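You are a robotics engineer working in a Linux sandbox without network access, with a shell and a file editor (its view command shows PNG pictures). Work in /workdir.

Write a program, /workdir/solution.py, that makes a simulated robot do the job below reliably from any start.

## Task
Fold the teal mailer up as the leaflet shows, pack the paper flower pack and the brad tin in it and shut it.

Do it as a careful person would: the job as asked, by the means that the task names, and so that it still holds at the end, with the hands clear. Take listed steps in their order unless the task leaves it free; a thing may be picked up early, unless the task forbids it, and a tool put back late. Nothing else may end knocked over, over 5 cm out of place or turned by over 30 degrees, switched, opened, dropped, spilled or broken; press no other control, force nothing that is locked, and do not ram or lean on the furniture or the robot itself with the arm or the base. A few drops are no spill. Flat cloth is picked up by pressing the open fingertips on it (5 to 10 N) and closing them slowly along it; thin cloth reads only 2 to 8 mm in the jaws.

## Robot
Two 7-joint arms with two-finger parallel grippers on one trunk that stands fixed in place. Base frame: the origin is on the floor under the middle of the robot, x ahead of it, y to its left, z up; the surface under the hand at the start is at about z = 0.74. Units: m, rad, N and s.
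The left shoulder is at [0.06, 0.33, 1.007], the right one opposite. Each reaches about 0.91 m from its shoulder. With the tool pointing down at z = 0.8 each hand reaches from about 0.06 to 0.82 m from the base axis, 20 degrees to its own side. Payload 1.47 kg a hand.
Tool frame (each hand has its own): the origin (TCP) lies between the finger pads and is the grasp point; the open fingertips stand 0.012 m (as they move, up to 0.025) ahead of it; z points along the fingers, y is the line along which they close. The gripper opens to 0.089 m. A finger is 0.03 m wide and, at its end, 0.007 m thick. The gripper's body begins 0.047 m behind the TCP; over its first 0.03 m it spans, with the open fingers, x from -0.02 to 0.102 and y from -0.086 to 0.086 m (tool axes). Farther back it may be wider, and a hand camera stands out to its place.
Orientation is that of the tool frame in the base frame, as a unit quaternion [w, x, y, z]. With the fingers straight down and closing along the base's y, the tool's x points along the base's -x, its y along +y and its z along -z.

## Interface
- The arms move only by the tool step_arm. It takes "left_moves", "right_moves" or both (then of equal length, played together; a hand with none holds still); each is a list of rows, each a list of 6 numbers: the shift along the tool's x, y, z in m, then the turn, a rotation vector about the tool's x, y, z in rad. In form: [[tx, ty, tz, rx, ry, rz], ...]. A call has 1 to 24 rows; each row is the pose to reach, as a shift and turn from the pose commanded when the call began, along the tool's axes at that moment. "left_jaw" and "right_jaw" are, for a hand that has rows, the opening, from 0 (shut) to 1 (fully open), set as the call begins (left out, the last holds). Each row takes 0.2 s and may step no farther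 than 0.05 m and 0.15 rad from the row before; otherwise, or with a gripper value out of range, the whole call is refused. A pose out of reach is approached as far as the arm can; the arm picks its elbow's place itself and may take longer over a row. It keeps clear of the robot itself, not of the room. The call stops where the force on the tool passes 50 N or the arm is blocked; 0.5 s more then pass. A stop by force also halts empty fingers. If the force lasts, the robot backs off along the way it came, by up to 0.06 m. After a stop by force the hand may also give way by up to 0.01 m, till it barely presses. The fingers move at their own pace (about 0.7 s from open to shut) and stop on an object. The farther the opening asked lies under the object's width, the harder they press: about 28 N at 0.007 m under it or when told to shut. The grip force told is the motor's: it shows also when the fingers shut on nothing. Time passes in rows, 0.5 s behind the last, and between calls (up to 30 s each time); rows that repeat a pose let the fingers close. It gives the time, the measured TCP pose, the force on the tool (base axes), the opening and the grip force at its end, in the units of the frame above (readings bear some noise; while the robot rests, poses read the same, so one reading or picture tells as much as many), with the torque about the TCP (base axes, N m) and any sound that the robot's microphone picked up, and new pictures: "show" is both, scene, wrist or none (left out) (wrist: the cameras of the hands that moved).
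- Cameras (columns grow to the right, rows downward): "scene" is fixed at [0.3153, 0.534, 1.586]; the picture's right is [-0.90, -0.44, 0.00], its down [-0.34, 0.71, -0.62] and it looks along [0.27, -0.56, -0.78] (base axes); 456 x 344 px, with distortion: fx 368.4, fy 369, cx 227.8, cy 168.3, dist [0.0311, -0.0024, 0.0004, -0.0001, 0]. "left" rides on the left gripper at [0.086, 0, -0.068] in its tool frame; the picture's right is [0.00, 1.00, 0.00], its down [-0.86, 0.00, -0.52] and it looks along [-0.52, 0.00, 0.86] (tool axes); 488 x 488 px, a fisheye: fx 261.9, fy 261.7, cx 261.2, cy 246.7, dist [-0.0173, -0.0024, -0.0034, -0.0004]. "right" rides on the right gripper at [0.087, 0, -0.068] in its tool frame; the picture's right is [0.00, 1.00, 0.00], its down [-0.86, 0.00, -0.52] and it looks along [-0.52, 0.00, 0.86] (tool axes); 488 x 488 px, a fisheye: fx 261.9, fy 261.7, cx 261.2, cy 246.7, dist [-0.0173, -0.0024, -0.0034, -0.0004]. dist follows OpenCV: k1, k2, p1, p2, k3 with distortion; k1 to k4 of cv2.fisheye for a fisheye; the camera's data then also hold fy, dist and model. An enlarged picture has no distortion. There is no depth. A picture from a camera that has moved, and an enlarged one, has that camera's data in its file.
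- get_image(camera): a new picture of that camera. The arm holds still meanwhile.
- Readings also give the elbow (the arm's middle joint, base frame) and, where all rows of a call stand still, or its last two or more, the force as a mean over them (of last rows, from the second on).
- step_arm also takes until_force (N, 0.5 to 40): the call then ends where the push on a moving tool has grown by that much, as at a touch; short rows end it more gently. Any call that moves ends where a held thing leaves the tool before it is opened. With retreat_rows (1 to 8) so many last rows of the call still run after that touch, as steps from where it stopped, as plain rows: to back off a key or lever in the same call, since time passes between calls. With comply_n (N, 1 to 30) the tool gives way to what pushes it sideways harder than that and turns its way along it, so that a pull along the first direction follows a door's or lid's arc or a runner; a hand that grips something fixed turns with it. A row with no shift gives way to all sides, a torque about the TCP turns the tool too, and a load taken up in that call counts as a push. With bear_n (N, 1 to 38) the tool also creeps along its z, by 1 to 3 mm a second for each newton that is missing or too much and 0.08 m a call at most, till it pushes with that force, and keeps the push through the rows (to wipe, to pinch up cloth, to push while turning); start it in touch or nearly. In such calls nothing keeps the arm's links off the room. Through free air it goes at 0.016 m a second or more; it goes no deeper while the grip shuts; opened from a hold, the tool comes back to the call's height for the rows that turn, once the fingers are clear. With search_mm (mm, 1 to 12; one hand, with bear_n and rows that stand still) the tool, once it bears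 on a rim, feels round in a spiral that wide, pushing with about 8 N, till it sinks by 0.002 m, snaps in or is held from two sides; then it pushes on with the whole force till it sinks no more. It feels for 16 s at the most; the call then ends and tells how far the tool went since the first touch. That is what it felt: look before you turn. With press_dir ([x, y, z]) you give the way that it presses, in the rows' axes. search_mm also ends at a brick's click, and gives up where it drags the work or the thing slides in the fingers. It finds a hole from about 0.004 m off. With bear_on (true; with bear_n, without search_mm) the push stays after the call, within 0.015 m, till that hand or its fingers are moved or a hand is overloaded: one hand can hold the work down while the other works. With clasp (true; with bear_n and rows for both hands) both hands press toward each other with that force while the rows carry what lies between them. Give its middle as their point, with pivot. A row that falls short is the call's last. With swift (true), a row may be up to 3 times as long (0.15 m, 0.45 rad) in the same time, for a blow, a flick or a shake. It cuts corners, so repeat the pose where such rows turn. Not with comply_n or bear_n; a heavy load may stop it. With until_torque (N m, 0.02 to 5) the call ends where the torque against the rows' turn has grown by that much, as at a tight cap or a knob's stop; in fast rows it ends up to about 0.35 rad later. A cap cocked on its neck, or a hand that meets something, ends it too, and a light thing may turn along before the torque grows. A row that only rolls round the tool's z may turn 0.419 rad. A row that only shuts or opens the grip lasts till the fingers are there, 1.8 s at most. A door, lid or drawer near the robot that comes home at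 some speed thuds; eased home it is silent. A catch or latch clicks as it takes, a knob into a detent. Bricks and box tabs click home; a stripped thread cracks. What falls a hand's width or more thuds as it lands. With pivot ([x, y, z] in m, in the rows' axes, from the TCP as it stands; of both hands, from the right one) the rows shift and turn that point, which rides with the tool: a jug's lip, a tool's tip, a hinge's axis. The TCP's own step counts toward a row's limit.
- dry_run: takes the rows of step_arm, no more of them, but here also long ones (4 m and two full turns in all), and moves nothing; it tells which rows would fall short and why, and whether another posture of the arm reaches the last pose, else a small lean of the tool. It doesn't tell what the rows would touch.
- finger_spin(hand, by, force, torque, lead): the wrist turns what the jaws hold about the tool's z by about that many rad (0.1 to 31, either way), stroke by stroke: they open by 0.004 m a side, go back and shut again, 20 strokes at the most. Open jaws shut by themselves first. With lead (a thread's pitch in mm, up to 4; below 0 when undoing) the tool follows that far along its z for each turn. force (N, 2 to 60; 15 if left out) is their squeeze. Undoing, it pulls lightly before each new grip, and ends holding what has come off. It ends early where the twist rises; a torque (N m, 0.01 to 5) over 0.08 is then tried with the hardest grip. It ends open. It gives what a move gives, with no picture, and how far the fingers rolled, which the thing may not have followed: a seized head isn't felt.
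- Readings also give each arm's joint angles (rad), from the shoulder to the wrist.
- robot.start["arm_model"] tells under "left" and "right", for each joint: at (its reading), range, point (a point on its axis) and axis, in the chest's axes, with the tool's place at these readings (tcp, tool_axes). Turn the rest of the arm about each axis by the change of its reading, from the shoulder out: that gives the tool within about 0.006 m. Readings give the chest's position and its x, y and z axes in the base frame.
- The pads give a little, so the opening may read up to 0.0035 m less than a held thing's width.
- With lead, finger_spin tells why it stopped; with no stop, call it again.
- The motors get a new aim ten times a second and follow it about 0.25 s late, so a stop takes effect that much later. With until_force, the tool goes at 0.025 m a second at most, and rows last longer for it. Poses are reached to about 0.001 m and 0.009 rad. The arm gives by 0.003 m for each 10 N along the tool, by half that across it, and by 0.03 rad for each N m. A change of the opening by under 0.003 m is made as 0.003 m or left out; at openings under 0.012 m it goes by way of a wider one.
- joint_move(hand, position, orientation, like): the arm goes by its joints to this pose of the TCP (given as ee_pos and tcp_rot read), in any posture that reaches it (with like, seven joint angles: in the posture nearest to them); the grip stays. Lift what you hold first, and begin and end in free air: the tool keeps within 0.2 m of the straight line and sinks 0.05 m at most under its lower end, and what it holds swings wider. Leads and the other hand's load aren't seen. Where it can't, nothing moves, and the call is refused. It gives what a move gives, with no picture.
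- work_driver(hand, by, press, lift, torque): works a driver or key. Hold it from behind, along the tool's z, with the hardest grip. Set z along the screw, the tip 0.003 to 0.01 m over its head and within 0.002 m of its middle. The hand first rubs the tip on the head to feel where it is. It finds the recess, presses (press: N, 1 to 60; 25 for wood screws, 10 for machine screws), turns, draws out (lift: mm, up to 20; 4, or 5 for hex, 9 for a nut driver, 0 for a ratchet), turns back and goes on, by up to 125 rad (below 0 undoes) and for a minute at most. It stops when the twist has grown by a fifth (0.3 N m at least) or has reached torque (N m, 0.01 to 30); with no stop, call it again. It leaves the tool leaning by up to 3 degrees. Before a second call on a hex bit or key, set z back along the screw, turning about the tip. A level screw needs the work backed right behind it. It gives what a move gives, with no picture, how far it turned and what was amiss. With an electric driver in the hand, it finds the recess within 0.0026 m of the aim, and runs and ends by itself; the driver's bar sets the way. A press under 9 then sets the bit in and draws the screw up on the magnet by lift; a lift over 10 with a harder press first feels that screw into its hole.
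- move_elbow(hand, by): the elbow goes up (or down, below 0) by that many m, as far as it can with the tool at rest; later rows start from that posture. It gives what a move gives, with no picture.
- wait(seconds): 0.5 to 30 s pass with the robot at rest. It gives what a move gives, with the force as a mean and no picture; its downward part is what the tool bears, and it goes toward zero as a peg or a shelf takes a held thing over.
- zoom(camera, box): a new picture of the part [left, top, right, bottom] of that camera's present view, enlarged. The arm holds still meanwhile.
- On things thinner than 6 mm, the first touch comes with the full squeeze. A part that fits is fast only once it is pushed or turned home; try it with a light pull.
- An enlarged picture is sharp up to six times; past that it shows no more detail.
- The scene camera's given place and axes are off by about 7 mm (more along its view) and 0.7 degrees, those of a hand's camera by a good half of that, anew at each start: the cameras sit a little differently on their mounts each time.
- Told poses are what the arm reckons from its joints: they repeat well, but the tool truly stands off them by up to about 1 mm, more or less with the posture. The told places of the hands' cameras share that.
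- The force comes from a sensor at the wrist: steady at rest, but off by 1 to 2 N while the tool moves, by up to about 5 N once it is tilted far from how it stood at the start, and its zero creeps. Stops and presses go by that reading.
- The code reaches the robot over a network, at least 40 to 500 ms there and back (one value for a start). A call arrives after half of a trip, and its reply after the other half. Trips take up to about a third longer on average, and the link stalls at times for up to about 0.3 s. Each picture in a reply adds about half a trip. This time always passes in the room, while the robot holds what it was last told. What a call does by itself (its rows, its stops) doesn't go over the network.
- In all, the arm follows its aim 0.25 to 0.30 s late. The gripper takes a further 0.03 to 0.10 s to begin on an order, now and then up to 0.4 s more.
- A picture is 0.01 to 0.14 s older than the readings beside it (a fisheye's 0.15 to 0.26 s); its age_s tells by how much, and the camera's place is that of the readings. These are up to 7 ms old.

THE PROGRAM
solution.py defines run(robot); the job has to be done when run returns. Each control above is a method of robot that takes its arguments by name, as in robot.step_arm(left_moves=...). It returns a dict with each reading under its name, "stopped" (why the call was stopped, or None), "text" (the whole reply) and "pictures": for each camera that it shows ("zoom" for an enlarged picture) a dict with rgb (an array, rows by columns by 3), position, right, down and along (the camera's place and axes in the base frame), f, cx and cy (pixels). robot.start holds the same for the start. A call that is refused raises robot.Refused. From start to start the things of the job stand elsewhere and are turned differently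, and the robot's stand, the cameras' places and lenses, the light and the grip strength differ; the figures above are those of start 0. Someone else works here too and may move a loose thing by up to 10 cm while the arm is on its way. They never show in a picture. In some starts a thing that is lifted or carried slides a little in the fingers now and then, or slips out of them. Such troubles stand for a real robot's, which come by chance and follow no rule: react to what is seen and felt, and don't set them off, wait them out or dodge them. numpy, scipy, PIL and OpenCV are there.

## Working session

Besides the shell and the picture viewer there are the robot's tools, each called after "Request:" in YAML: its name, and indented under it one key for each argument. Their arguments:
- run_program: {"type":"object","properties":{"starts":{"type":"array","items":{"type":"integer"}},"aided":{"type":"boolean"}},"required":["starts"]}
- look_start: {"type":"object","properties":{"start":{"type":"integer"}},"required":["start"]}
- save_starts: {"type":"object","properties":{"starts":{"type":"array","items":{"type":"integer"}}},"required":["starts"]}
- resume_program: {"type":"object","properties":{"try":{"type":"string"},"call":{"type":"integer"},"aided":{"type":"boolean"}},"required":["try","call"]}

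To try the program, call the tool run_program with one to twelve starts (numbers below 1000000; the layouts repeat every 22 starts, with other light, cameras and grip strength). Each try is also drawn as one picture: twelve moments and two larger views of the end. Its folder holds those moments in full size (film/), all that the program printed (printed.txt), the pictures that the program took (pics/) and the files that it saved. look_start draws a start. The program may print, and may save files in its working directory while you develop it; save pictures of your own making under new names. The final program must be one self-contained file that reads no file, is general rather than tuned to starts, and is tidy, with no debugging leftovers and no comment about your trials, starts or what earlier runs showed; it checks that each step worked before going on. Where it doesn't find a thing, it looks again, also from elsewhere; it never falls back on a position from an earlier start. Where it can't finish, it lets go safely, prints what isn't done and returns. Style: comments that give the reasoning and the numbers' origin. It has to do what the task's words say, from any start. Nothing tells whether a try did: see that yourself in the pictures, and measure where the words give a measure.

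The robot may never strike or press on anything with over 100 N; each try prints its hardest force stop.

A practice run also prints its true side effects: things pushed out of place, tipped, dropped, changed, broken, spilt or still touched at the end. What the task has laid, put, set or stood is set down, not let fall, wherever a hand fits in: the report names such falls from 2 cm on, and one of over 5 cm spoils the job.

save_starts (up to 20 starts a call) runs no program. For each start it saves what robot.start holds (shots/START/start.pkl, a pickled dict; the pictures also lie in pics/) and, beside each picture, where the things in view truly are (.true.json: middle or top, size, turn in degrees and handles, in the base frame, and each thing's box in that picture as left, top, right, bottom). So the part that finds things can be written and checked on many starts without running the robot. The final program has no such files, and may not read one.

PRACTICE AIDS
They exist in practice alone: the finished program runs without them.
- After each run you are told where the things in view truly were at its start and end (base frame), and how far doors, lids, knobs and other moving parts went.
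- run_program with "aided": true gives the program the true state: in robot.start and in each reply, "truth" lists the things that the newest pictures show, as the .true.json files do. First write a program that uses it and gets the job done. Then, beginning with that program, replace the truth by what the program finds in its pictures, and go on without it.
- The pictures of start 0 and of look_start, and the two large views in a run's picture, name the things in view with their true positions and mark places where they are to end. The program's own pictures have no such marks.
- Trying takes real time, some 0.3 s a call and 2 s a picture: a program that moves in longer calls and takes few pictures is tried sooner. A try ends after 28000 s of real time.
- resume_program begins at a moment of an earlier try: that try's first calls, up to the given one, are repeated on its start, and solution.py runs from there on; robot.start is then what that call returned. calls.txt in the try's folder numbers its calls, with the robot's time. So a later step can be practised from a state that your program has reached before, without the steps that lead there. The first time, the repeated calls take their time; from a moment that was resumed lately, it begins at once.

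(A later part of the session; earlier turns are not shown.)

```bash
cd /workdir && cat w/s3_vision.py
```

```text
# ---------------------------------------------------------------------------------------------
# Vision
# ---------------------------------------------------------------------------------------------

TEAL = 0.15                 # (G - R) / (G + R): over 0.3 on the card, under 0.05 on all near it
OWN_HAND_ROW = 390          # below this row a wrist camera sees only its own hand


class View:
    """A wrist camera's picture.  `mount` (shift, rotation vector) corrects its told pose."""

    def __init__(self, hand, picture, mount):
        self.hand = hand
        self.told = rigid(np.c_[picture["right"], picture["down"], picture["along"]],
                          1000 * np.array(picture["position"]))
        self.focal = vec(picture["f"], picture["fy"])
        self.centre = vec(picture["cx"], picture["cy"])
        self.dist = np.array(picture["dist"])
        self.rgb = np.float32(picture["rgb"])
        smooth = cv2.GaussianBlur(self.rgb, (0, 0), 0.7)
        self.green = smooth[..., 1] - smooth[..., 0]
        self.teal = self.green / (smooth[..., 1] + smooth[..., 0] + 20)
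        self.remount(mount)

    def remount(self, mount):
        self.pose = moved(self.told, mount[:3], np.radians(mount[3:]))
        self.eye = self.pose[:3, 3]

    def project(self, points):
        """OpenCV's fisheye model."""
        local = (points - self.eye) @ self.pose[:3, :3]
        radius = np.hypot(local[..., 0], local[..., 1]) + 1e-9
        angle = np.minimum(np.arctan2(radius, local[..., 2]), 1.5)
        bent = angle * np.polyval(np.r_[self.dist[::-1], 1], angle ** 2)
        return local[..., :2] * (bent / radius)[..., None] * self.focal + self.centre

    def shows(self, pixels):
        """Inside the picture and the lens's circle (1.05 rad), and above the hand."""
        return ((pixels > 3).all(-1) & (pixels[..., 0] < self.rgb.shape[1] - 4)
                & (pixels[..., 1] < OWN_HAND_ROW)
                & (np.linalg.norm((pixels - self.centre) / self.focal, axis=-1) < 1.05))

    @staticmethod
    def sample(image, pixels):
        pixels = np.float32(pixels)
        return cv2.remap(image, pixels[..., 0], pixels[..., 1], cv2.INTER_LINEAR)

    def plan(self, image, xs, ys, z):
        """An image laid onto a level grid (rows are x, columns y), and which cells it shows."""
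        grid = np.stack(np.meshgrid(xs, ys, [z], indexing="ij"), -1)[:, :, 0]
        pixels = self.project(grid)
        return self.sample(image, pixels), self.shows(pixels)


def find_blank(views, z):
    """The flat blank's rough place, by matching its outline to a plan of what is teal."""
    cell, half = 4, 72
    xs, ys = np.arange(0, 1100, cell), np.arange(-700, 700, cell)
    evidence = np.zeros((len(xs), len(ys)), np.float32)
    for view in views:
        teal, shown = view.plan(view.teal, xs, ys, z)
        evidence += np.where(teal > TEAL, 1, -1) * shown / np.float32(len(views))
    best = (-1, None)
    for yaw in range(-180, 180, 4):
        blank = np.zeros((2 * half + 1, 2 * half + 1), np.uint8)
        for panel in PANELS:
            corners = apply(turn(Z, yaw), panel.border)[:, 1::-1] / cell + half
            cv2.fillPoly(blank, [np.int32(np.round(corners))], 1)
        scores = cv2.matchTemplate(evidence, np.float32(blank), cv2.TM_CCORR) / blank.sum()
        row, column = np.unravel_index(scores.argmax(), scores.shape)
        if scores[row, column] > best[0]:
            best = (scores[row, column], flat_shape(xs[row + half], ys[column + half], z, yaw))
    return best[1] if best[0] > 0.4 else None


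def find_table_edge(views, shape):
    """The x of the table's near edge, which runs along y: the strongest line in front of the
    blank's middle.  The median along the line disregards what overhangs it."""
    xs, ys = np.arange(270, shape["x"], 1.0), np.arange(-260, 260, 4.0)
    steps = []
    for view in views:
        rgb, shown = view.plan(view.rgb, xs, ys, shape["z"])
        change = np.linalg.norm(np.log(rgb[6:] + 10) - np.log(rgb[:-6] + 10), axis=2)
        steps.append(change * (shown[6:] & shown[:-6]))
    strength = cv2.GaussianBlur(np.median(np.mean(steps, 0), axis=1), (1, 7), 0).ravel()
    return xs[strength.argmax() + 3] if strength.max() > 0.05 else None


def cover(view, shape):
    """Which pixels, at half size, the mailer would cover."""
    mask = np.zeros((view.teal.shape[0] // 2, view.teal.shape[1] // 2), np.uint8)
    poses = panel_poses(shape)
    borders = [apply(poses[panel.name], panel.border) for panel in PANELS]
    pixels = np.int32(view.project(np.vstack(borders)) * 8 - 4)
    for polygon in np.split(pixels, np.cumsum([len(border) for border in borders])[:-1]):
        cv2.fillPoly(mask, [polygon], 1, shift=4)
    return mask > 0


def rough_fit(views, shape, joints):
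    """Try the place and each of these joints over its range, one at a time, for the shape that
    covers most teal and least else.  What the outline doesn't show stays as expected."""
    evidence = []
    for view in views:
        teal = cv2.resize(view.teal, None, fx=0.5, fy=0.5, interpolation=cv2.INTER_AREA)
        pixels = 2.0 * np.indices(teal.shape)[::-1].transpose(1, 2, 0)
        evidence.append(np.where(teal > TEAL, 1, -1) * view.shows(pixels))
    expected, shape = shape, dict(shape)

    def score(trial):
        surprise = sum(abs(trial[name] - expected[name]) for name in joints)
        return sum(e[cover(view, trial)].sum() for view, e in zip(views, evidence)) - surprise

    for reach, spacing in ((120, 12), (36, 6), (12, 3), (4, 2)):
        for name in PLACE + tuple(joints):
            offsets = np.arange(-reach, reach + 1, spacing) * (0.4 if name == "yaw" else 1)
            values = [value for value in shape[name] + offsets
                      if name in PLACE or -15 <= value <= 150]
            shape[name] = max(values, key=lambda value: score({**shape, name: value}))
    return shape


def outline_points(shape):
    poses = panel_poses(shape)
    return np.vstack([apply(poses[panel.name], panel.points) for panel in PANELS])


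def depth_of_card(poses, eye, points):
    """Along the rays through these points: the nearest card, as a share of the way there."""
    nearest = np.full(len(points), np.inf)
    for panel in PANELS:
        back = np.linalg.inv(poses[panel.name])
        start, rays = apply(back, eye), (points - eye) @ back[:3, :3].T
        share = (CARD / 2 - start[2]) / np.where(np.abs(rays[:, 2]) < 1e-6, 1e-6, rays[:, 2])
        hit = (share > 0) & panel.covers(start + share[:, None] * rays)
        nearest = np.where(hit, np.minimum(nearest, share), nearest)
    return nearest


def match_edges(view, shape, reach):
    """Look for the model's edges within `reach` pixels.  Against the room an edge is a step from
    teal to not teal; against more card a cut edge shows as a brown line.  Returns the outline
    points that were found, their normals in the picture and their places along these normals,
    and how many points ought to show."""
    poses = panel_poses(shape)
    points = outline_points(shape)
    tangents = np.vstack([panel.tangents @ poses[panel.name][:3, :3].T for panel in PANELS])
    faces = np.vstack([np.tile(poses[panel.name][:3, 2], (len(panel.cut), 1)) for panel in PANELS])
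    cut = np.concatenate([panel.cut for panel in PANELS])
    outward = np.cross(tangents, faces)
    rays = unit(points - view.eye)
    across = unit(np.cross(tangents, rays))
    across *= np.where((across * outward).sum(1) < 0, -1, 1)[:, None]

    pixels = view.project(points)
    along = unit(view.project(points + tangents) - pixels)
    normals = along[:, ::-1] * (1, -1)
    scale = ((view.project(points + across) - pixels) * normals).sum(1)
    normals *= np.sign(scale)[:, None]
    # The teal face nearest the camera ends off the card's middle plane, and folds bulge out.
    near_face = -np.sign((faces * rays).sum(1)) * (faces * across).sum(1)
    step_offset = np.abs(scale) * CARD / 2 * np.where(cut, near_face, np.abs(near_face))

    clear = (view.shows(pixels) & (np.abs((tangents * rays).sum(1)) < 0.9)
             & (depth_of_card(poses, view.eye, points + outward) > 0.98))
    free = np.all([np.isinf(depth_of_card(poses, view.eye, points + k * across))
                   for k in (2.5, 5)], 0)
    backed_by_card = np.isfinite(depth_of_card(poses, view.eye, points - 4 * across))
    step = clear & free & backed_by_card
    line = clear & ~free & backed_by_card & cut & ((outward * rays).sum(1) < -0.45)

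    offsets = np.arange(-reach - 3, reach + 3.1, 0.5)
    probes = pixels[:, None] + offsets[:, None] * normals[:, None]
    green, teal = view.sample(view.green, probes), view.sample(view.teal, probes) > TEAL

    def at(profile, pixel):
        first = int(2 * pixel) + 6
        return profile[:, first:first + 4 * reach + 1]

    drop = (at(green, -1) - at(green, 1)) * (at(teal, -2.5) & ~at(teal, 2.5))
    dip = (np.minimum(at(green, -2.5), at(green, 2.5)) - at(green, 0)) * (at(teal, -3) & at(teal, 3))
    response = np.where(step[:, None], drop, dip * (dip > 0.6 * at(green, 0)))
    best = (response * np.exp(-(at(offsets[None], 0) / reach) ** 2)).argmax(1)
    index = np.arange(len(points))
    window = np.abs(np.arange(response.shape[1]) - best[:, None]) <= 3
    peak = (response * window).max(1)
    weights = np.maximum(response - peak[:, None] / 2, 0) * window
    found = (step | line) & (peak > 8)
    where = (weights * at(offsets[None], 0)).sum(1) / (weights.sum(1) + 1e-9)
    places = (pixels * normals).sum(1) + where - step * step_offset
    return index[found], normals[found], places[found], step


def fine_fit(views, shape, joints, mounts=None):
    """Gauss-Newton fit of the place and these joints to the edges in the pictures; with `mounts`
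    also of the cameras' mounts, which are changed in place.  Returns the shape and the share of
    its outline that the pictures bear out."""
    names = PLACE + tuple(joints)
    hands = sorted(mounts or ())
    # How far each unknown may be off; the mounts' figures are the ones the task gives.
    spread = np.r_[[10.0] * len(names), [3, 3, 3, 0.4, 0.4, 0.4] * len(hands)]
    prior = np.r_[[shape[name] for name in names], np.zeros(6 * len(hands))]
    values = np.concatenate([prior[:len(names)]] + [mounts[hand] for hand in hands])

    def adopt(values):
        for k, hand in enumerate(hands):
            mounts[hand] = values[len(names) + 6 * k:][:6]
        for view in views if hands else ():
            view.remount(mounts[view.hand])
        return {**shape, **dict(zip(names, values))}

    def misfit(values, matches):
        points = outline_points(adopt(values))
        return np.concatenate([(view.project(points[index]) * normals).sum(1) - places
                               for view, (index, normals, places, _) in zip(views, matches)])

    for reach in (10, 8, 6, 4, 3, 3):
        matches = [match_edges(view, adopt(values), reach) for view in views]
        errors = misfit(values, matches)
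        slopes = np.array([(misfit(values + 0.01 * nudge, matches) - errors) / 0.01
                           for nudge in np.eye(len(values))]).T
        change = np.zeros(len(values))
        for tolerance in (0.5 * reach, 0.3 * reach, 0.2 * reach):
            weights = 1 / (1 + ((errors + slopes @ change) / tolerance) ** 2) ** 2
            change = -np.linalg.solve(slopes.T * weights @ slopes + np.diag(spread ** -2),
                                      slopes.T * weights @ errors + (values - prior) / spread ** 2)
        values = values + change
    on_outline = np.concatenate([step[index] for index, _, _, step in matches])
    confirmed = (on_outline & (np.abs(misfit(values, matches)) < 1.5)).sum()
    return adopt(values), confirmed / max(1, sum(match[3].sum() for match in matches))


class Thing:
    """One of the things to pack.  `tint` tells from colours, divided by the table's, how much
    they are its own (0 to 1); `slot` is where along the mailer it is to lie."""

    HEIGHT = 18

    def __init__(self, name, length, width, tint, slot):
        self.name, self.length, self.width, self.tint, self.slot = name, length, width, tint, slot
        self.place = None       # x, y and the heading of its length

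    @property
    def hand(self):
        return "left" if self.place[1] > 0 else "right"

    def find(self, views, z):
        """Its place, from the outline round its colour in a plan at half its height."""
        xs, ys = np.arange(250, 850.0), np.arange(-650, 650.0)
        best = (0.25, None)
        for view in views:
            rgb, shown = view.plan(view.rgb, xs, ys, z + self.HEIGHT / 2)
            bare = shown & (rgb[..., 0] >= rgb[..., 1]) & (rgb[..., 1] > 70)
            if not bare.any():
                continue
            colours = cv2.GaussianBlur(rgb, (0, 0), 1) / np.median(rgb[bare], axis=0) + 0.08
            mask = np.uint8((self.tint(*colours.transpose(2, 0, 1)) > 0.5) & shown)
            mask = cv2.morphologyEx(mask, cv2.MORPH_CLOSE, np.ones((9, 9), np.uint8))
            for contour in cv2.findContours(mask, cv2.RETR_EXTERNAL, cv2.CHAIN_APPROX_SIMPLE)[0]:
                (column, row), (a, b), angle = cv2.minAreaRect(contour)
                place = vec(xs[0] + row, ys[0] + column, wrap(-angle + (90 if a > b else 0), 180))
                off = (abs(max(a, b) / self.length - 1) + abs(min(a, b) / self.width - 1)) / 2
                if off < best[0]:
                    best = (off, place)
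        return best[1]


def pink(red, green, blue):
    return ((red + blue) / (2 * green) - 1.03) / 0.1


def gold(red, green, blue):
    return (np.minimum(red, green) / blue - 1.1) / 0.3
```

```bash
cd /workdir && cat w/dev.py w/build.sh w/lg.sh
```

```text
# ======================= development only =======================
import pickle, sys, time as _time
CHEAT = True
FROM = None      # name of the step to begin with when resuming
UNTIL = None
np.set_printoptions(precision=1, suppress=True, linewidth=200)
TN = {'tuck flap': 'flap', 'left lid wing': 'left wing', 'right lid wing': 'right wing'}
short = lambda k: ''.join(w[0] for w in k.split()).upper() if ' ' in k else k


class Spy:
    def __init__(s, robot):
        s.r = robot; s.Refused = robot.Refused; s.start = robot.start; s.n = 0; s.T = {}; s.fresh = set(); s.note(robot.start)
        s.pics = []
    def note(s, r):
        t = r.get('truth')
        if t:
            for x in (t['things'] if isinstance(t, dict) else t):
                k = x['name'].replace('teal mailer ', ''); k = TN.get(k, k); s.T[k] = x; s.fresh.add(k)
    def __getattr__(s, name):
        def call(**k):
            if name != 'get_image': s.fresh = set()
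            r = getattr(s.r, name)(**k); s.n += 1; s.note(r)
            if name == 'get_image': s.pics.append((k['camera'], r['pictures'][k['camera']]))
            else:
                f = sys._getframe(); o = []
                while f:
                    if f.f_code.co_filename == __file__ and f.f_code.co_name not in ('call', '_call', 'run', '<lambda>', 'move'): o.append(f.f_code.co_name[:12])
                    f = f.f_back
                job = s.job; out = f'{s.n} {name[0]} ' + '>'.join([x for i,x in enumerate(o) if x not in o[:i]][:2][::-1])
                F = frame_of(job.shape) if job.shape else np.eye(4)
                for h in HANDS:
                    if h + '_moves' in k or k.get('hand') == h or np.abs(r[h + '_wrist_force']).max() > 4:
                        w, x, y, z = r[h + '_tcp_rot']; T = rigid(Rotation.from_quat([x, y, z, w]).as_matrix(), 1000 * np.array(r[h + '_ee_pos']))
                        out += f" {h[0].upper()}{apply(np.linalg.inv(F) @ T, TIP * Z)} F{np.array(r[h + '_wrist_force'])} g{1000 * r[h + '_finger_gap']:.1f} e{np.linalg.norm((T - job.arms.aim[h])[:3, 3]):.1f}"
                        if name == 'joint_move': out += f" q{np.round(r[h + '_joint angles'], 2).tolist()}"
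                x = [l for l in r['text'].split('\n') if not l.startswith(('left_', 'right_', 'chest', 'time', 'taken', 'stops so')) and l.strip() and 'joints allow' not in l]
                if x: out += ' | ' + ' '.join(x)[:200]
                if s.fresh: out += ' || ' + s.brief()
                with open('log.txt', 'a') as fh: fh.write(' '.join(out.split()).replace('[ ', '[').replace(' ]', ']') + '\n')
            return r
        return call
    def brief(s):
        m = s.T.get('teal mailer'); o = ''
        if 'teal mailer' in s.fresh: o = f"M({1000*m['centre'][0]:.0f},{1000*m['centre'][1]:.0f},{wrap(m['yaw']+90):.0f},t{m['tilt']}) "
        return o + ' '.join(f"{short(k)}={v['now']:.0f}" for k, v in s.T.items() if k in s.fresh and abs(v.get('now', 0)) > .9)
    def shape(s, old):
        m = s.T['teal mailer']; out = dict(old)
        out.update(x=1000 * m['centre'][0], y=1000 * m['centre'][1], yaw=wrap(m['yaw'] + 90))
        for pair in ('outer wall', 'wall top', 'back ear'):
            a, b = 'left ' + pair, 'right ' + pair
            if a in s.fresh and b in s.fresh and pair == 'outer wall':
                d = np.array(s.T[a]['pivot']) - s.T[b]['pivot']; out['yaw'] = np.degrees(np.arctan2(d[1], d[0])) - 90
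        for k in out:
            if k in s.fresh and 'now' in s.T[k]: out[k] = s.T[k]['now']
        return out


class DevJob(Job):
    def record(s, kind, before, joints=()):
        spy = s.arms.robot; true = spy.shape(s.shape) if spy.T else None
        pickle.dump(dict(kind=kind, pics=spy.pics, before=before, after=s.shape, true=true, T=spy.T, fresh=spy.fresh, joints=joints, mounts=s.mounts, edge=s.edge), open(f'look{spy.n:03d}.pkl', 'wb')); spy.pics = []
        names = PLACE + tuple(joints)
        if true: print(f'[{spy.n}] {kind}', ' '.join(f"{short(k)}={true[k]:.0f}({s.shape[k] - true[k]:+.1f}{'' if k in spy.fresh or k in PLACE else '?'})" for k in names))
        else: print(f'[{spy.n}] {kind}', ' '.join(f"{short(k)}={s.shape[k]:.1f}" for k in names))
        if CHEAT and true: s.shape = true
    def survey(s):
        if FROM is None:
            super().survey(); s.record('survey', None); T = s.arms.robot.T
            print('  edge', s.edge, s.mounts, [(t.place, t.name in T and T[t.name]['centre'][:2], t.name in T and T[t.name]['yaw']) for t in s.things])
        else:
            st = pickle.loads(STATE); s.shape, s.edge, s.mounts = st['shape'], st['edge'], st['mounts']
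            for t, p in zip(s.things, st['places']): t.place = p
    def look(s, joints):
        before = dict(s.shape)
        try: super().look(joints)
        except Failure:
            if not (CHEAT and s.arms.robot.T): raise
            print('  LOST')
        finally: s.record('look', before, joints)
    def check_back_wall(s):
        before = dict(s.shape)
        try: super().check_back_wall()
        except Miss:
            if not (CHEAT and s.arms.robot.T): raise
        finally: s.record('wall', before, WALLS[1:])
        if not 85.5 < s.shape['back wall'] < 91: raise Miss('true back wall off')
    def steps(s):
        on = FROM is None
        for step in super().steps():
            on = on or step[0] == FROM
            if not on: continue
            print(f'[{s.arms.robot.n}] == {step[0]}')
            pickle.dump(dict(shape={k: float(v) for k, v in s.shape.items()}, edge=s.edge, mounts=s.mounts, places=[t.place for t in s.things], n=s.arms.robot.n), open(f"state_{step[0].replace(' ', '_')}.pkl", 'wb'))
            yield step
            if step[0] == UNTIL: return


_find = Thing.find
def _find_logged(thing, views, z):
    p = _find(thing, views, z); spy = SPY; t = spy.T.get(thing.name)
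    if spy.job.edge is not None and len(spy.pics) <= 2:
        pickle.dump(dict(kind='thing', name=thing.name, pics=spy.pics, T=spy.T, fresh=spy.fresh, mounts=spy.job.mounts, z=z), open(f'thing{spy.n:03d}.pkl', 'wb')); spy.pics = []
    true = t and vec(1000 * t['centre'][0], 1000 * t['centre'][1], wrap(t['yaw'], 180))
    print(f'[{spy.n}]   {thing.name}', p, '' if t is None or p is None else p - true)
    return true if CHEAT and t and thing.name in spy.fresh else p
Thing.find = _find_logged


def run(robot):
    global SPY
    SPY = Spy(robot); job = SPY.job = DevJob(SPY)
    try: job.run(); print('ALL DONE', SPY.n)
    except (Failure, Miss) as trouble:
        job.let_go(); print(f"Not done: {trouble}")
#!/bin/bash
# build.sh            -> final program ; build.sh dev [K=V ...] -> with logging ; RUN=dir FROM=step resumes
cd /workdir; cat w/s1_core.py w/s2_mailer.py w/s3_vision.py w/s4_poses.py w/s5_task.py > solution.py
if [ "$1" = dev ]; then cat w/dev.py >> solution.py; shift; for kv in "$@"; do echo "$kv" >> solution.py; done
if [ -n "$FROM" ]; then python3 - >> solution.py <<P
import glob,pickle,sys
b=open(glob.glob('/workdir/runs/${RUN}_*')[0]+'/state_'+'$FROM'.replace(' ','_')+'.pkl','rb').read()
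print('FROM =',repr('$FROM')); print('STATE =',repr(b)); print('resume at',pickle.loads(b)['n'],file=sys.stderr)
P
fi; fi
python3 -m py_compile solution.py
#!/bin/bash
# lg.sh [from to] : log lines of the newest run (or RUN=nnn) without the travel calls
cd /workdir; d=$(ls -dt runs/${RUN}*/ | head -1); echo $d
if [ -z "$1" ]; then cut -c1-250 $d/printed.txt; else awk -v a=$1 -v b=$2 '$1>=a && $1<=b' $d/log.txt | if [ -z "$ALL" ]; then grep -v -E '^[0-9]+ [sj] [a-z_>]*travel [^|]*(\|\| .*)?$'; else cat; fi | cut -c1-${W:-200}; fi
```

```bash
cd /workdir && ls -d runs/* | tail -4; RUN=044 w/lg.sh; ls runs/044*/ | head -50; tail -3 runs/044*/calls.txt
```

```text
runs/041_start13
runs/042_start13
runs/043_start13
runs/044_start13
runs/044_start13/
[12]   paper flower pack [556.6 324.4  82.4] [-1.4  2.4  0.4]
[12]   brad tin [ 559.  -346.1    9.5] [ -1.   11.9 -71.5]
[12] survey x=536(-0.4) y=-7(-0.6) yaw=6(+0.2)
  edge 383.0 {'left': array([ 1.9, -1.9, -8. , -0. ,  0.2, -0.3]), 'right': array([-1. , -0.3, -1.2,  0. ,  0. , -0.6])} [(array([558., 322.,  82.]), [0.558, 0.322], 82.0), (array([ 560., -358.,   81.]), [0.56, -0.358], 81.0)]
[12] == front wall up
[16]   paper flower pack [559.4 321.7  81.6] [ 1.4 -0.3 -0.4]
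[18]   paper flower pack [559.6 320.9  82.2] [ 1.6 -1.1  0.2]
[30]   brad tin [ 563.8 -357.6  -72. ] [   3.8    0.4 -153. ]
[32]   brad tin [ 562.3 -359.8   85.2] [ 2.3 -1.8  4.2]
[46] look x=536(-0.1) y=-7(-0.2) yaw=6(+0.3)
[65] look x=458(-0.1) y=-8(-0.8) yaw=4(+0.2)
[90] look x=458(+0.5) y=4(-1.2) yaw=0(+0.3) FW=59(+0.0?)
[90] == back wall up
[118] look x=496(-0.0) y=-1(-0.0) yaw=-0(+0.2) pitch=-0(+0.0?) FW=60(+0.0?) BW=59(+0.0?)
[118] == left ears in
[145] look x=494(-0.3) y=0(-0.3) yaw=0(+0.3) FW=60(+0.0?) BW=60(+0.0?) LFE=90(+0.9) LBE=92(+0.3)
[145] == right ears in
[172] look x=495(-0.4) y=0(-0.3) yaw=0(+0.2) FW=61(+0.0?) BW=59(+0.0?) RFE=90(-0.7) RBE=91(-0.3)
ALL DONE 172
calls.txt
film
film.png
log.txt
look012.pkl
look046.pkl
look065.pkl
look090.pkl
look118.pkl
look145.pkl
look172.pkl
pics
printed.txt
solution.py
state_back_wall_up.pkl
state_front_wall_up.pkl
state_left_ears_in.pkl
state_right_ears_in.pkl
thing016.pkl
thing018.pkl
thing030.pkl
thing032.pkl
170 381.1 s step_arm
171 381.3 s get_image
172 381.6 s get_image
```

```bash
cd /workdir && python3 - <<'E'
import pickle
d='runs/044_start13/'
L=pickle.load(open(d+'look172.pkl','rb')); S=pickle.load(open(d+'state_right_ears_in.pkl','rb'))
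S['shape']={k:float(v) for k,v in L['true'].items()}; S['n']=172
pickle.dump(S,open(d+'state_right_side_wall_locked.pkl','wb'))
print({k:round(v,1) for k,v in S['shape'].items()})
E
RUN=044 FROM='right side wall locked' w/build.sh dev "TRIES=1" "UNTIL='left side wall locked'"
```

```text
{'x': 495.0, 'y': 0.0, 'z': 740.0, 'yaw': 0.0, 'pitch': 0.0, 'front wall': 60.6, 'back wall': 58.9, 'lid': 0.0, 'flap': 0.0, 'left front ear': 89.4, 'left back ear': 91.4, 'left wing': 0.3, 'left outer wall': 0.3, 'left wall top': 0.0, 'left inner wall': -0.0, 'right front ear': 90.1, 'right back ear': 91.2, 'right wing': 0.1, 'right outer wall': 0.3, 'right wall top': -0.0, 'right inner wall': -0.0}resume at 172
```

Request:
resume_program:
  try: "044"
  call: 172
  aided: true

```text
refused: try: one of 033_start13, 034_start13, 035_start13, 036_start13, 037_start13, 038_start13, 039_start13, 040_start13, 041_start13, 042_start13, 043_start13, 044_start13
```

Request:
resume_program:
  try: "044_start13"
  call: 172
  aided: true

```text
start 13: the program ran to its end; ended at 499 s after 50 calls; force stops 0; side effects: none; picture: runs/045_start13/film.png
truly, at the start (base frame, m): teal mailer middle [0.536, -0.007, 0.741], turned -84.0 degrees; paper flower pack middle [0.558, 0.322, 0.749], turned 82.0 degrees; teal mailer inside top [0.54, -0.007, 0.743], turned -84.0 degrees; brad tin middle [0.56, -0.358, 0.749], turned 81.0 degrees; teal mailer left inner wall middle [0.516, 0.178, 0.741], turned to 0.0 degrees (shut 90.0, open 0.0); teal mailer left wall top middle [0.519, 0.145, 0.741], turned to 0.0 degrees (shut 90.0, open 0.0); teal mailer right inner wall middle [0.556, -0.192, 0.741], turned to 0.0 degrees (shut 90.0, open 0.0); teal mailer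 right wall top middle [0.552, -0.159, 0.741], turned to 0.0 degrees (shut 90.0, open 0.0); teal mailer left outer wall middle [0.523, 0.111, 0.741], turned to -0.0 degrees (shut 90.0, open 0.0); teal mailer right front ear middle [0.465, -0.124, 0.741], turned to -0.0 degrees (shut 90.0, open 0.0); teal mailer left front ear middle [0.442, 0.092, 0.741], turned to -0.0 degrees (shut 90.0, open 0.0); teal mailer right outer wall middle [0.549, -0.125, 0.741], turned to -0.0 degrees (shut 90.0, open 0.0); teal mailer left back ear middle [0.606, 0.11, 0.741], turned to 0.0 degrees (shut 90.0, open 0.0); teal mailer right back ear middle [0.63, -0.106, 0.741], turned to 0.0 degrees (shut 90.0, open 0.0); teal mailer front wall middle [0.453, -0.016, 0.741], turned to 0.0 degrees (shut 90.0, open 0.0); teal mailer left lid wing middle [0.691, 0.11, 0.741], turned to 0.0 degrees (shut 90.0, open 0.0)
truly, at the end (base frame, m): teal mailer middle [0.495, 0.0, 0.741], turned -90.0 degrees; paper flower pack middle [0.611, 0.32, 0.749], turned 0.0 degrees; teal mailer inside top [0.499, 0.0, 0.743], turned -90.0 degrees; brad tin middle [0.6, -0.36, 0.749], turned 81.0 degrees; teal mailer right lid wing middle [0.552, -0.099, 0.855], turned to 0.1 degrees (shut 90.0, open 0.0); teal mailer left lid wing middle [0.551, 0.1, 0.855], turned to 0.3 degrees (shut 90.0, open 0.0); teal mailer left inner wall middle [0.495, 0.186, 0.743], turned to 0.1 degrees (shut 90.0, open 0.0); teal mailer right wall top middle [0.495, -0.085, 0.803], turned to 87.5 degrees (shut 90.0, open 0.0); teal mailer left wall top middle [0.495, 0.153, 0.742], turned to 0.8 degrees (shut 90.0, open 0.0); teal mailer right front ear middle [0.466, -0.085, 0.77], turned to 89.5 degrees (shut 90.0,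 open 0.0); teal mailer right outer wall middle [0.495, -0.089, 0.772], turned to 89.5 degrees (shut 90.0, open 0.0); teal mailer left front ear middle [0.465, 0.085, 0.77], turned to 89.6 degrees (shut 90.0, open 0.0); teal mailer right inner wall middle [0.495, -0.081, 0.773], turned to 91.9 degrees (shut 90.0, open 0.0); teal mailer left outer wall middle [0.495, 0.119, 0.742], turned to 0.7 degrees (shut 90.0, open 0.0); teal mailer right back ear middle [0.527, -0.085, 0.772], turned to 89.4 degrees (shut 90.0, open 0.0); teal mailer left back ear middle [0.526, 0.085, 0.772], turned to 89.9 degrees (shut 90.0, open 0.0)
truly, parts that move: teal mailer left inner wall turns from 90 (shut) to 0 (open) degrees: 0 at the start, 0 to 0.2 on the way, 0.1 at the end; teal mailer left wall top turns from 90 (shut) to 0 (open) degrees: 0 at the start, 0 to 0.8 on the way, 0.8 at the end; teal mailer right inner wall turns from 90 (shut) to 0 (open) degrees: 0 at the start, 0 to 108.3 on the way, 91.9 at the end; teal mailer right wall top turns from 90 (shut) to 0 (open) degrees: 0 at the start, 0 to 98.9 on the way, 87.5 at the end; teal mailer left outer wall turns from 90 (shut) to 0 (open) degrees: -0 at the start, -1 to 14.5 on the way, 0.7 at the end; teal mailer right front ear turns from 90 (shut) to 0 (open) degrees: -0 at the start, -0.3 to 172 on the way, 89.5 at the end; teal mailer left front ear turns from 90 (shut) to 0 (open) degrees: -0 at the start, -0 to 172 on the way, 89.6 at the end; teal mailer right outer wall turns from 90 (shut) to 0 (open) degrees: -0 at the start, -1 to 90.4 on the way, 89.5 at the end
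[0] == right side wall locked
[25] wall x=495(-1.7) y=0(-0.5) yaw=0(+0.5) BW=87(+1.2)
[33] wall x=495(-0.3) y=0(-2.2) yaw=0(+0.3) BW=87(-0.4)
[49] look x=495(+0.0) y=0(+0.0) yaw=0(+0.3) FW=90(+0.0?) BW=87(+0.0?) ROW=90(+0.0?) RWT=90(+0.0?) RIW=90(+0.0?)
Not done: refused: it found no way there; nothing moved
```

```bash
cd /workdir && w/lg.sh 1 60
```

```text
runs/045_start13/
4 s grip_front_w>pinch L[-71.1 44.7 32.] F[0.1 -0.2 -0.3] g35.5 e0.5 || M(495,0,0,t0) RBE=91 LBE=91 RFE=90 LFE=89 FW=61 BW=57
5 s shut_on_card>set_jaws L[-71.1 45. 32.] F[0.5 0. 0.5] g3.2 e0.4 || M(495,1,0,t0) RBE=91 LBE=91 RFE=90 LFE=89 FW=60 BW=57
6 s square_walls>grip_front_w L[-53.6 45. 36.7] F[-0.2 1.2 2.9] g3.2 e0.4 || M(495,1,0,t0) RBE=91 LBE=91 RFE=90 LFE=89 FW=90 BW=58 lid=3
7 s square_walls>carry L[-53.7 44.9 36.8] F[0.5 0.5 1.7] g3.2 e0.5 || M(495,1,0,t0) RBE=91 LBE=91 RFE=90 LFE=89 FW=90 BW=59 lid=3
11 s fold_side>square_walls R[34.9 -83.1 72.8] F[0.6 0.2 0.5] g0.0 e0.7 || M(495,1,0,t0) RBE=91 LBE=91 RFE=90 LFE=89 FW=90 BW=60 lid=3
12 s fold_side>square_walls R[7.2 -80.2 49.7] F[2.4 0.1 7.7] g0.0 e4.5 || M(495,1,0,t0) RBE=95 LBE=91 RFE=91 LFE=89 FW=90 BW=88 lid=3
13 s unpinch>set_jaws L[-53.7 44.9 36.7] F[0. 0.2 0.] g24.0 e0.4 R[7.2 -80.3 49.5] F[2.4 -0.1 7.5] g0.0 e4.3 || M(495,1,0,t0) RBE=94 LBE=91 RFE=90 LFE=89 FW=90 BW=88 lid=3
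14 s square_walls>unpinch L[-53.6 72.7 111.4] F[0. 0.1 -0.1] g24.0 e0.4 R[7.2 -80.4 49.5] F[2.8 -0.1 7.3] g0.0 e4.3 || M(495,1,0,t0) RBE=94 LBE=91 RFE=90 LFE=89 FW=90 BW=88 lid=3
18 s square_walls>pinch L[0.2 85. 14.2] F[-0.1 0.1 0.1] g40.0 e0.2 R[7. -80.4 49.6] F[1.1 -0.6 7.9] g0.0 e4.3 || M(495,1,0,t0) RBE=94 LBE=91 RFE=90 LFE=89 FW=90 BW=87
19 s shut_on_card>set_jaws L[0. 85.4 14.2] F[-0.2 1.8 0.2] g3.2 e0.3 R[7. -80.3 49.6] F[1.3 -0.4 7.8] g0.0 e4.3 || M(495,1,0,t0) RBE=95 LBE=91 RFE=90 LFE=90 FW=90 BW=87
20 s fold_side>square_walls R[-14.4 -161.2 117.3] F[0.7 0.1 0.3] g0.0 e0.8 || M(495,0,0,t0) LBE=90 RFE=89 LFE=90 FW=90 BW=87 lid=2
29 s fold_side L[0. 88.7 14.8] F[-1.1 0.4 2.6] g3.2 e0.4 || M(494,3,0,t14) LBE=90 RFE=89 LFE=90 LOW=14 FW=90 BW=87 lid=2
30 s fold_side R[-16.2 -202.4 38.4] F[0.3 -0.6 0.2] g36.4 e0.2 || M(495,3,0,t15) LBE=90 LFE=90 LOW=14 FW=90 BW=87 lid=2
31 s fold_side L[0.4 84.9 14.2] F[-0.4 0.4 2.8] g3.2 e0.4 R[-16. -174. 65.8] F[0.6 -0.8 -0.6] g36.0 e0.6 || M(495,0,0,t1) RIW=6 RWT=7 LBE=90 RFE=89 LFE=90 ROW=45 FW=90 BW=87
34 s fold_side R[-16.1 -79. 82.5] F[0.8 -1. 2.] g36.4 e0.5 || M(495,1,0,t0) RIW=13 RWT=28 RBE=91 LBE=90 RFE=90 LFE=90 ROW=90 FW=90 BW=87
35 s fold_side R[-15.8 -74.7 62.] F[-0.1 0. 3.1] g36.7 e0.8 || M(495,0,0,t0) RIW=10 RWT=69 RBE=91 LBE=90 RFE=90 LFE=90 ROW=88 FW=90 BW=87
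36 s fold_side R[-16.3 -71.8 11.1] F[0. 0.5 1.8] g36.4 e3.3 || M(495,0,0,t0) RIW=52 RWT=99 RBE=90 LBE=90 RFE=90 LFE=90 ROW=90 FW=90 BW=87
37 s fold_side R[-15.7 -75.8 11.3] F[0.7 -0.5 0.5] g27.6 e3.0 || M(496,1,0,t0) RIW=62 RWT=98 RBE=89 LBE=90 RFE=90 LFE=90 ROW=90 FW=90 BW=87
38 s fold_side R[-15.9 -78.7 12.5] F[0.6 1.7 2.4] g22.3 e4.0 || M(495,0,0,t0) RIW=80 RWT=86 RBE=89 LBE=90 RFE=89 LFE=90 ROW=89 FW=90 BW=87
39 s fold_side R[-15.9 -83.1 13.1] F[0. 1. 5.5] g14.4 e4.6 || M(495,0,0,t0) RIW=103 RWT=71 RBE=89 LBE=90 RFE=90 LFE=90 ROW=90 FW=90 BW=87
40 s fold_side R[-16. -85.1 12.8] F[0.6 0.9 5.] g9.2 e4.4 || M(495,0,0,t0) RIW=108 RWT=72 RBE=90 LBE=90 RFE=90 LFE=90 ROW=90 FW=90 BW=87
41 s fold_side>set_jaws R[-16.3 -85.3 12.7] F[0.6 -0.1 0.3] g24.0 e4.3 || M(495,0,0,t0) RIW=100 RWT=79 RBE=90 LBE=90 RFE=90 LFE=90 ROW=90 FW=90 BW=87
42 s fold_side>lift_off R[-16.2 -86.8 81.6] F[0.5 -0.5 0.1] g24.4 e3.5 || M(495,0,0,t0) RIW=100 RWT=79 RBE=90 LBE=90 RFE=90 LFE=90 ROW=90 FW=90 BW=87
43 s fold_side>set_jaws R[-16.1 -86.9 81.9] F[0.7 -0.4 0.2] g0.0 e0.3 || M(495,0,0,t0) RIW=100 RWT=80 RBE=90 LBE=90 RFE=90 LFE=90 ROW=90 FW=90 BW=87
44 s fold_side R[-16. -80. 64.] F[-2.2 -1.2 13.9] g0.0 e7.3 | heard: click, click || M(495,0,0,t0) RIW=93 RWT=87 RBE=90 LBE=90 RFE=90 LFE=90 ROW=90 FW=90 BW=87
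45 s fold_side R[-16.2 -84.5 89.7] F[0.5 -0.3 0.2] g0.0 e0.5 || M(495,0,0,t0) RIW=92 RWT=88 RBE=89 LBE=90 RFE=90 LFE=90 ROW=90 FW=90 BW=87
46 s unpinch>set_jaws L[1. 85. 14.2] F[0. 0.1 0.] g24.0 e0.4 || M(495,0,0,t0) RIW=92 RWT=88 RBE=89 LBE=90 RFE=90 LFE=90 ROW=90 FW=90 BW=88
47 s fold_side>unpinch L[-14.7 85.3 92.5] F[0.3 0. -0.1] g24.0 e0.2 || M(495,0,0,t0) RIW=92 RWT=88 RBE=89 LBE=90 RFE=90 LFE=90 ROW=90 FW=90 lid=2 flap=-1
```

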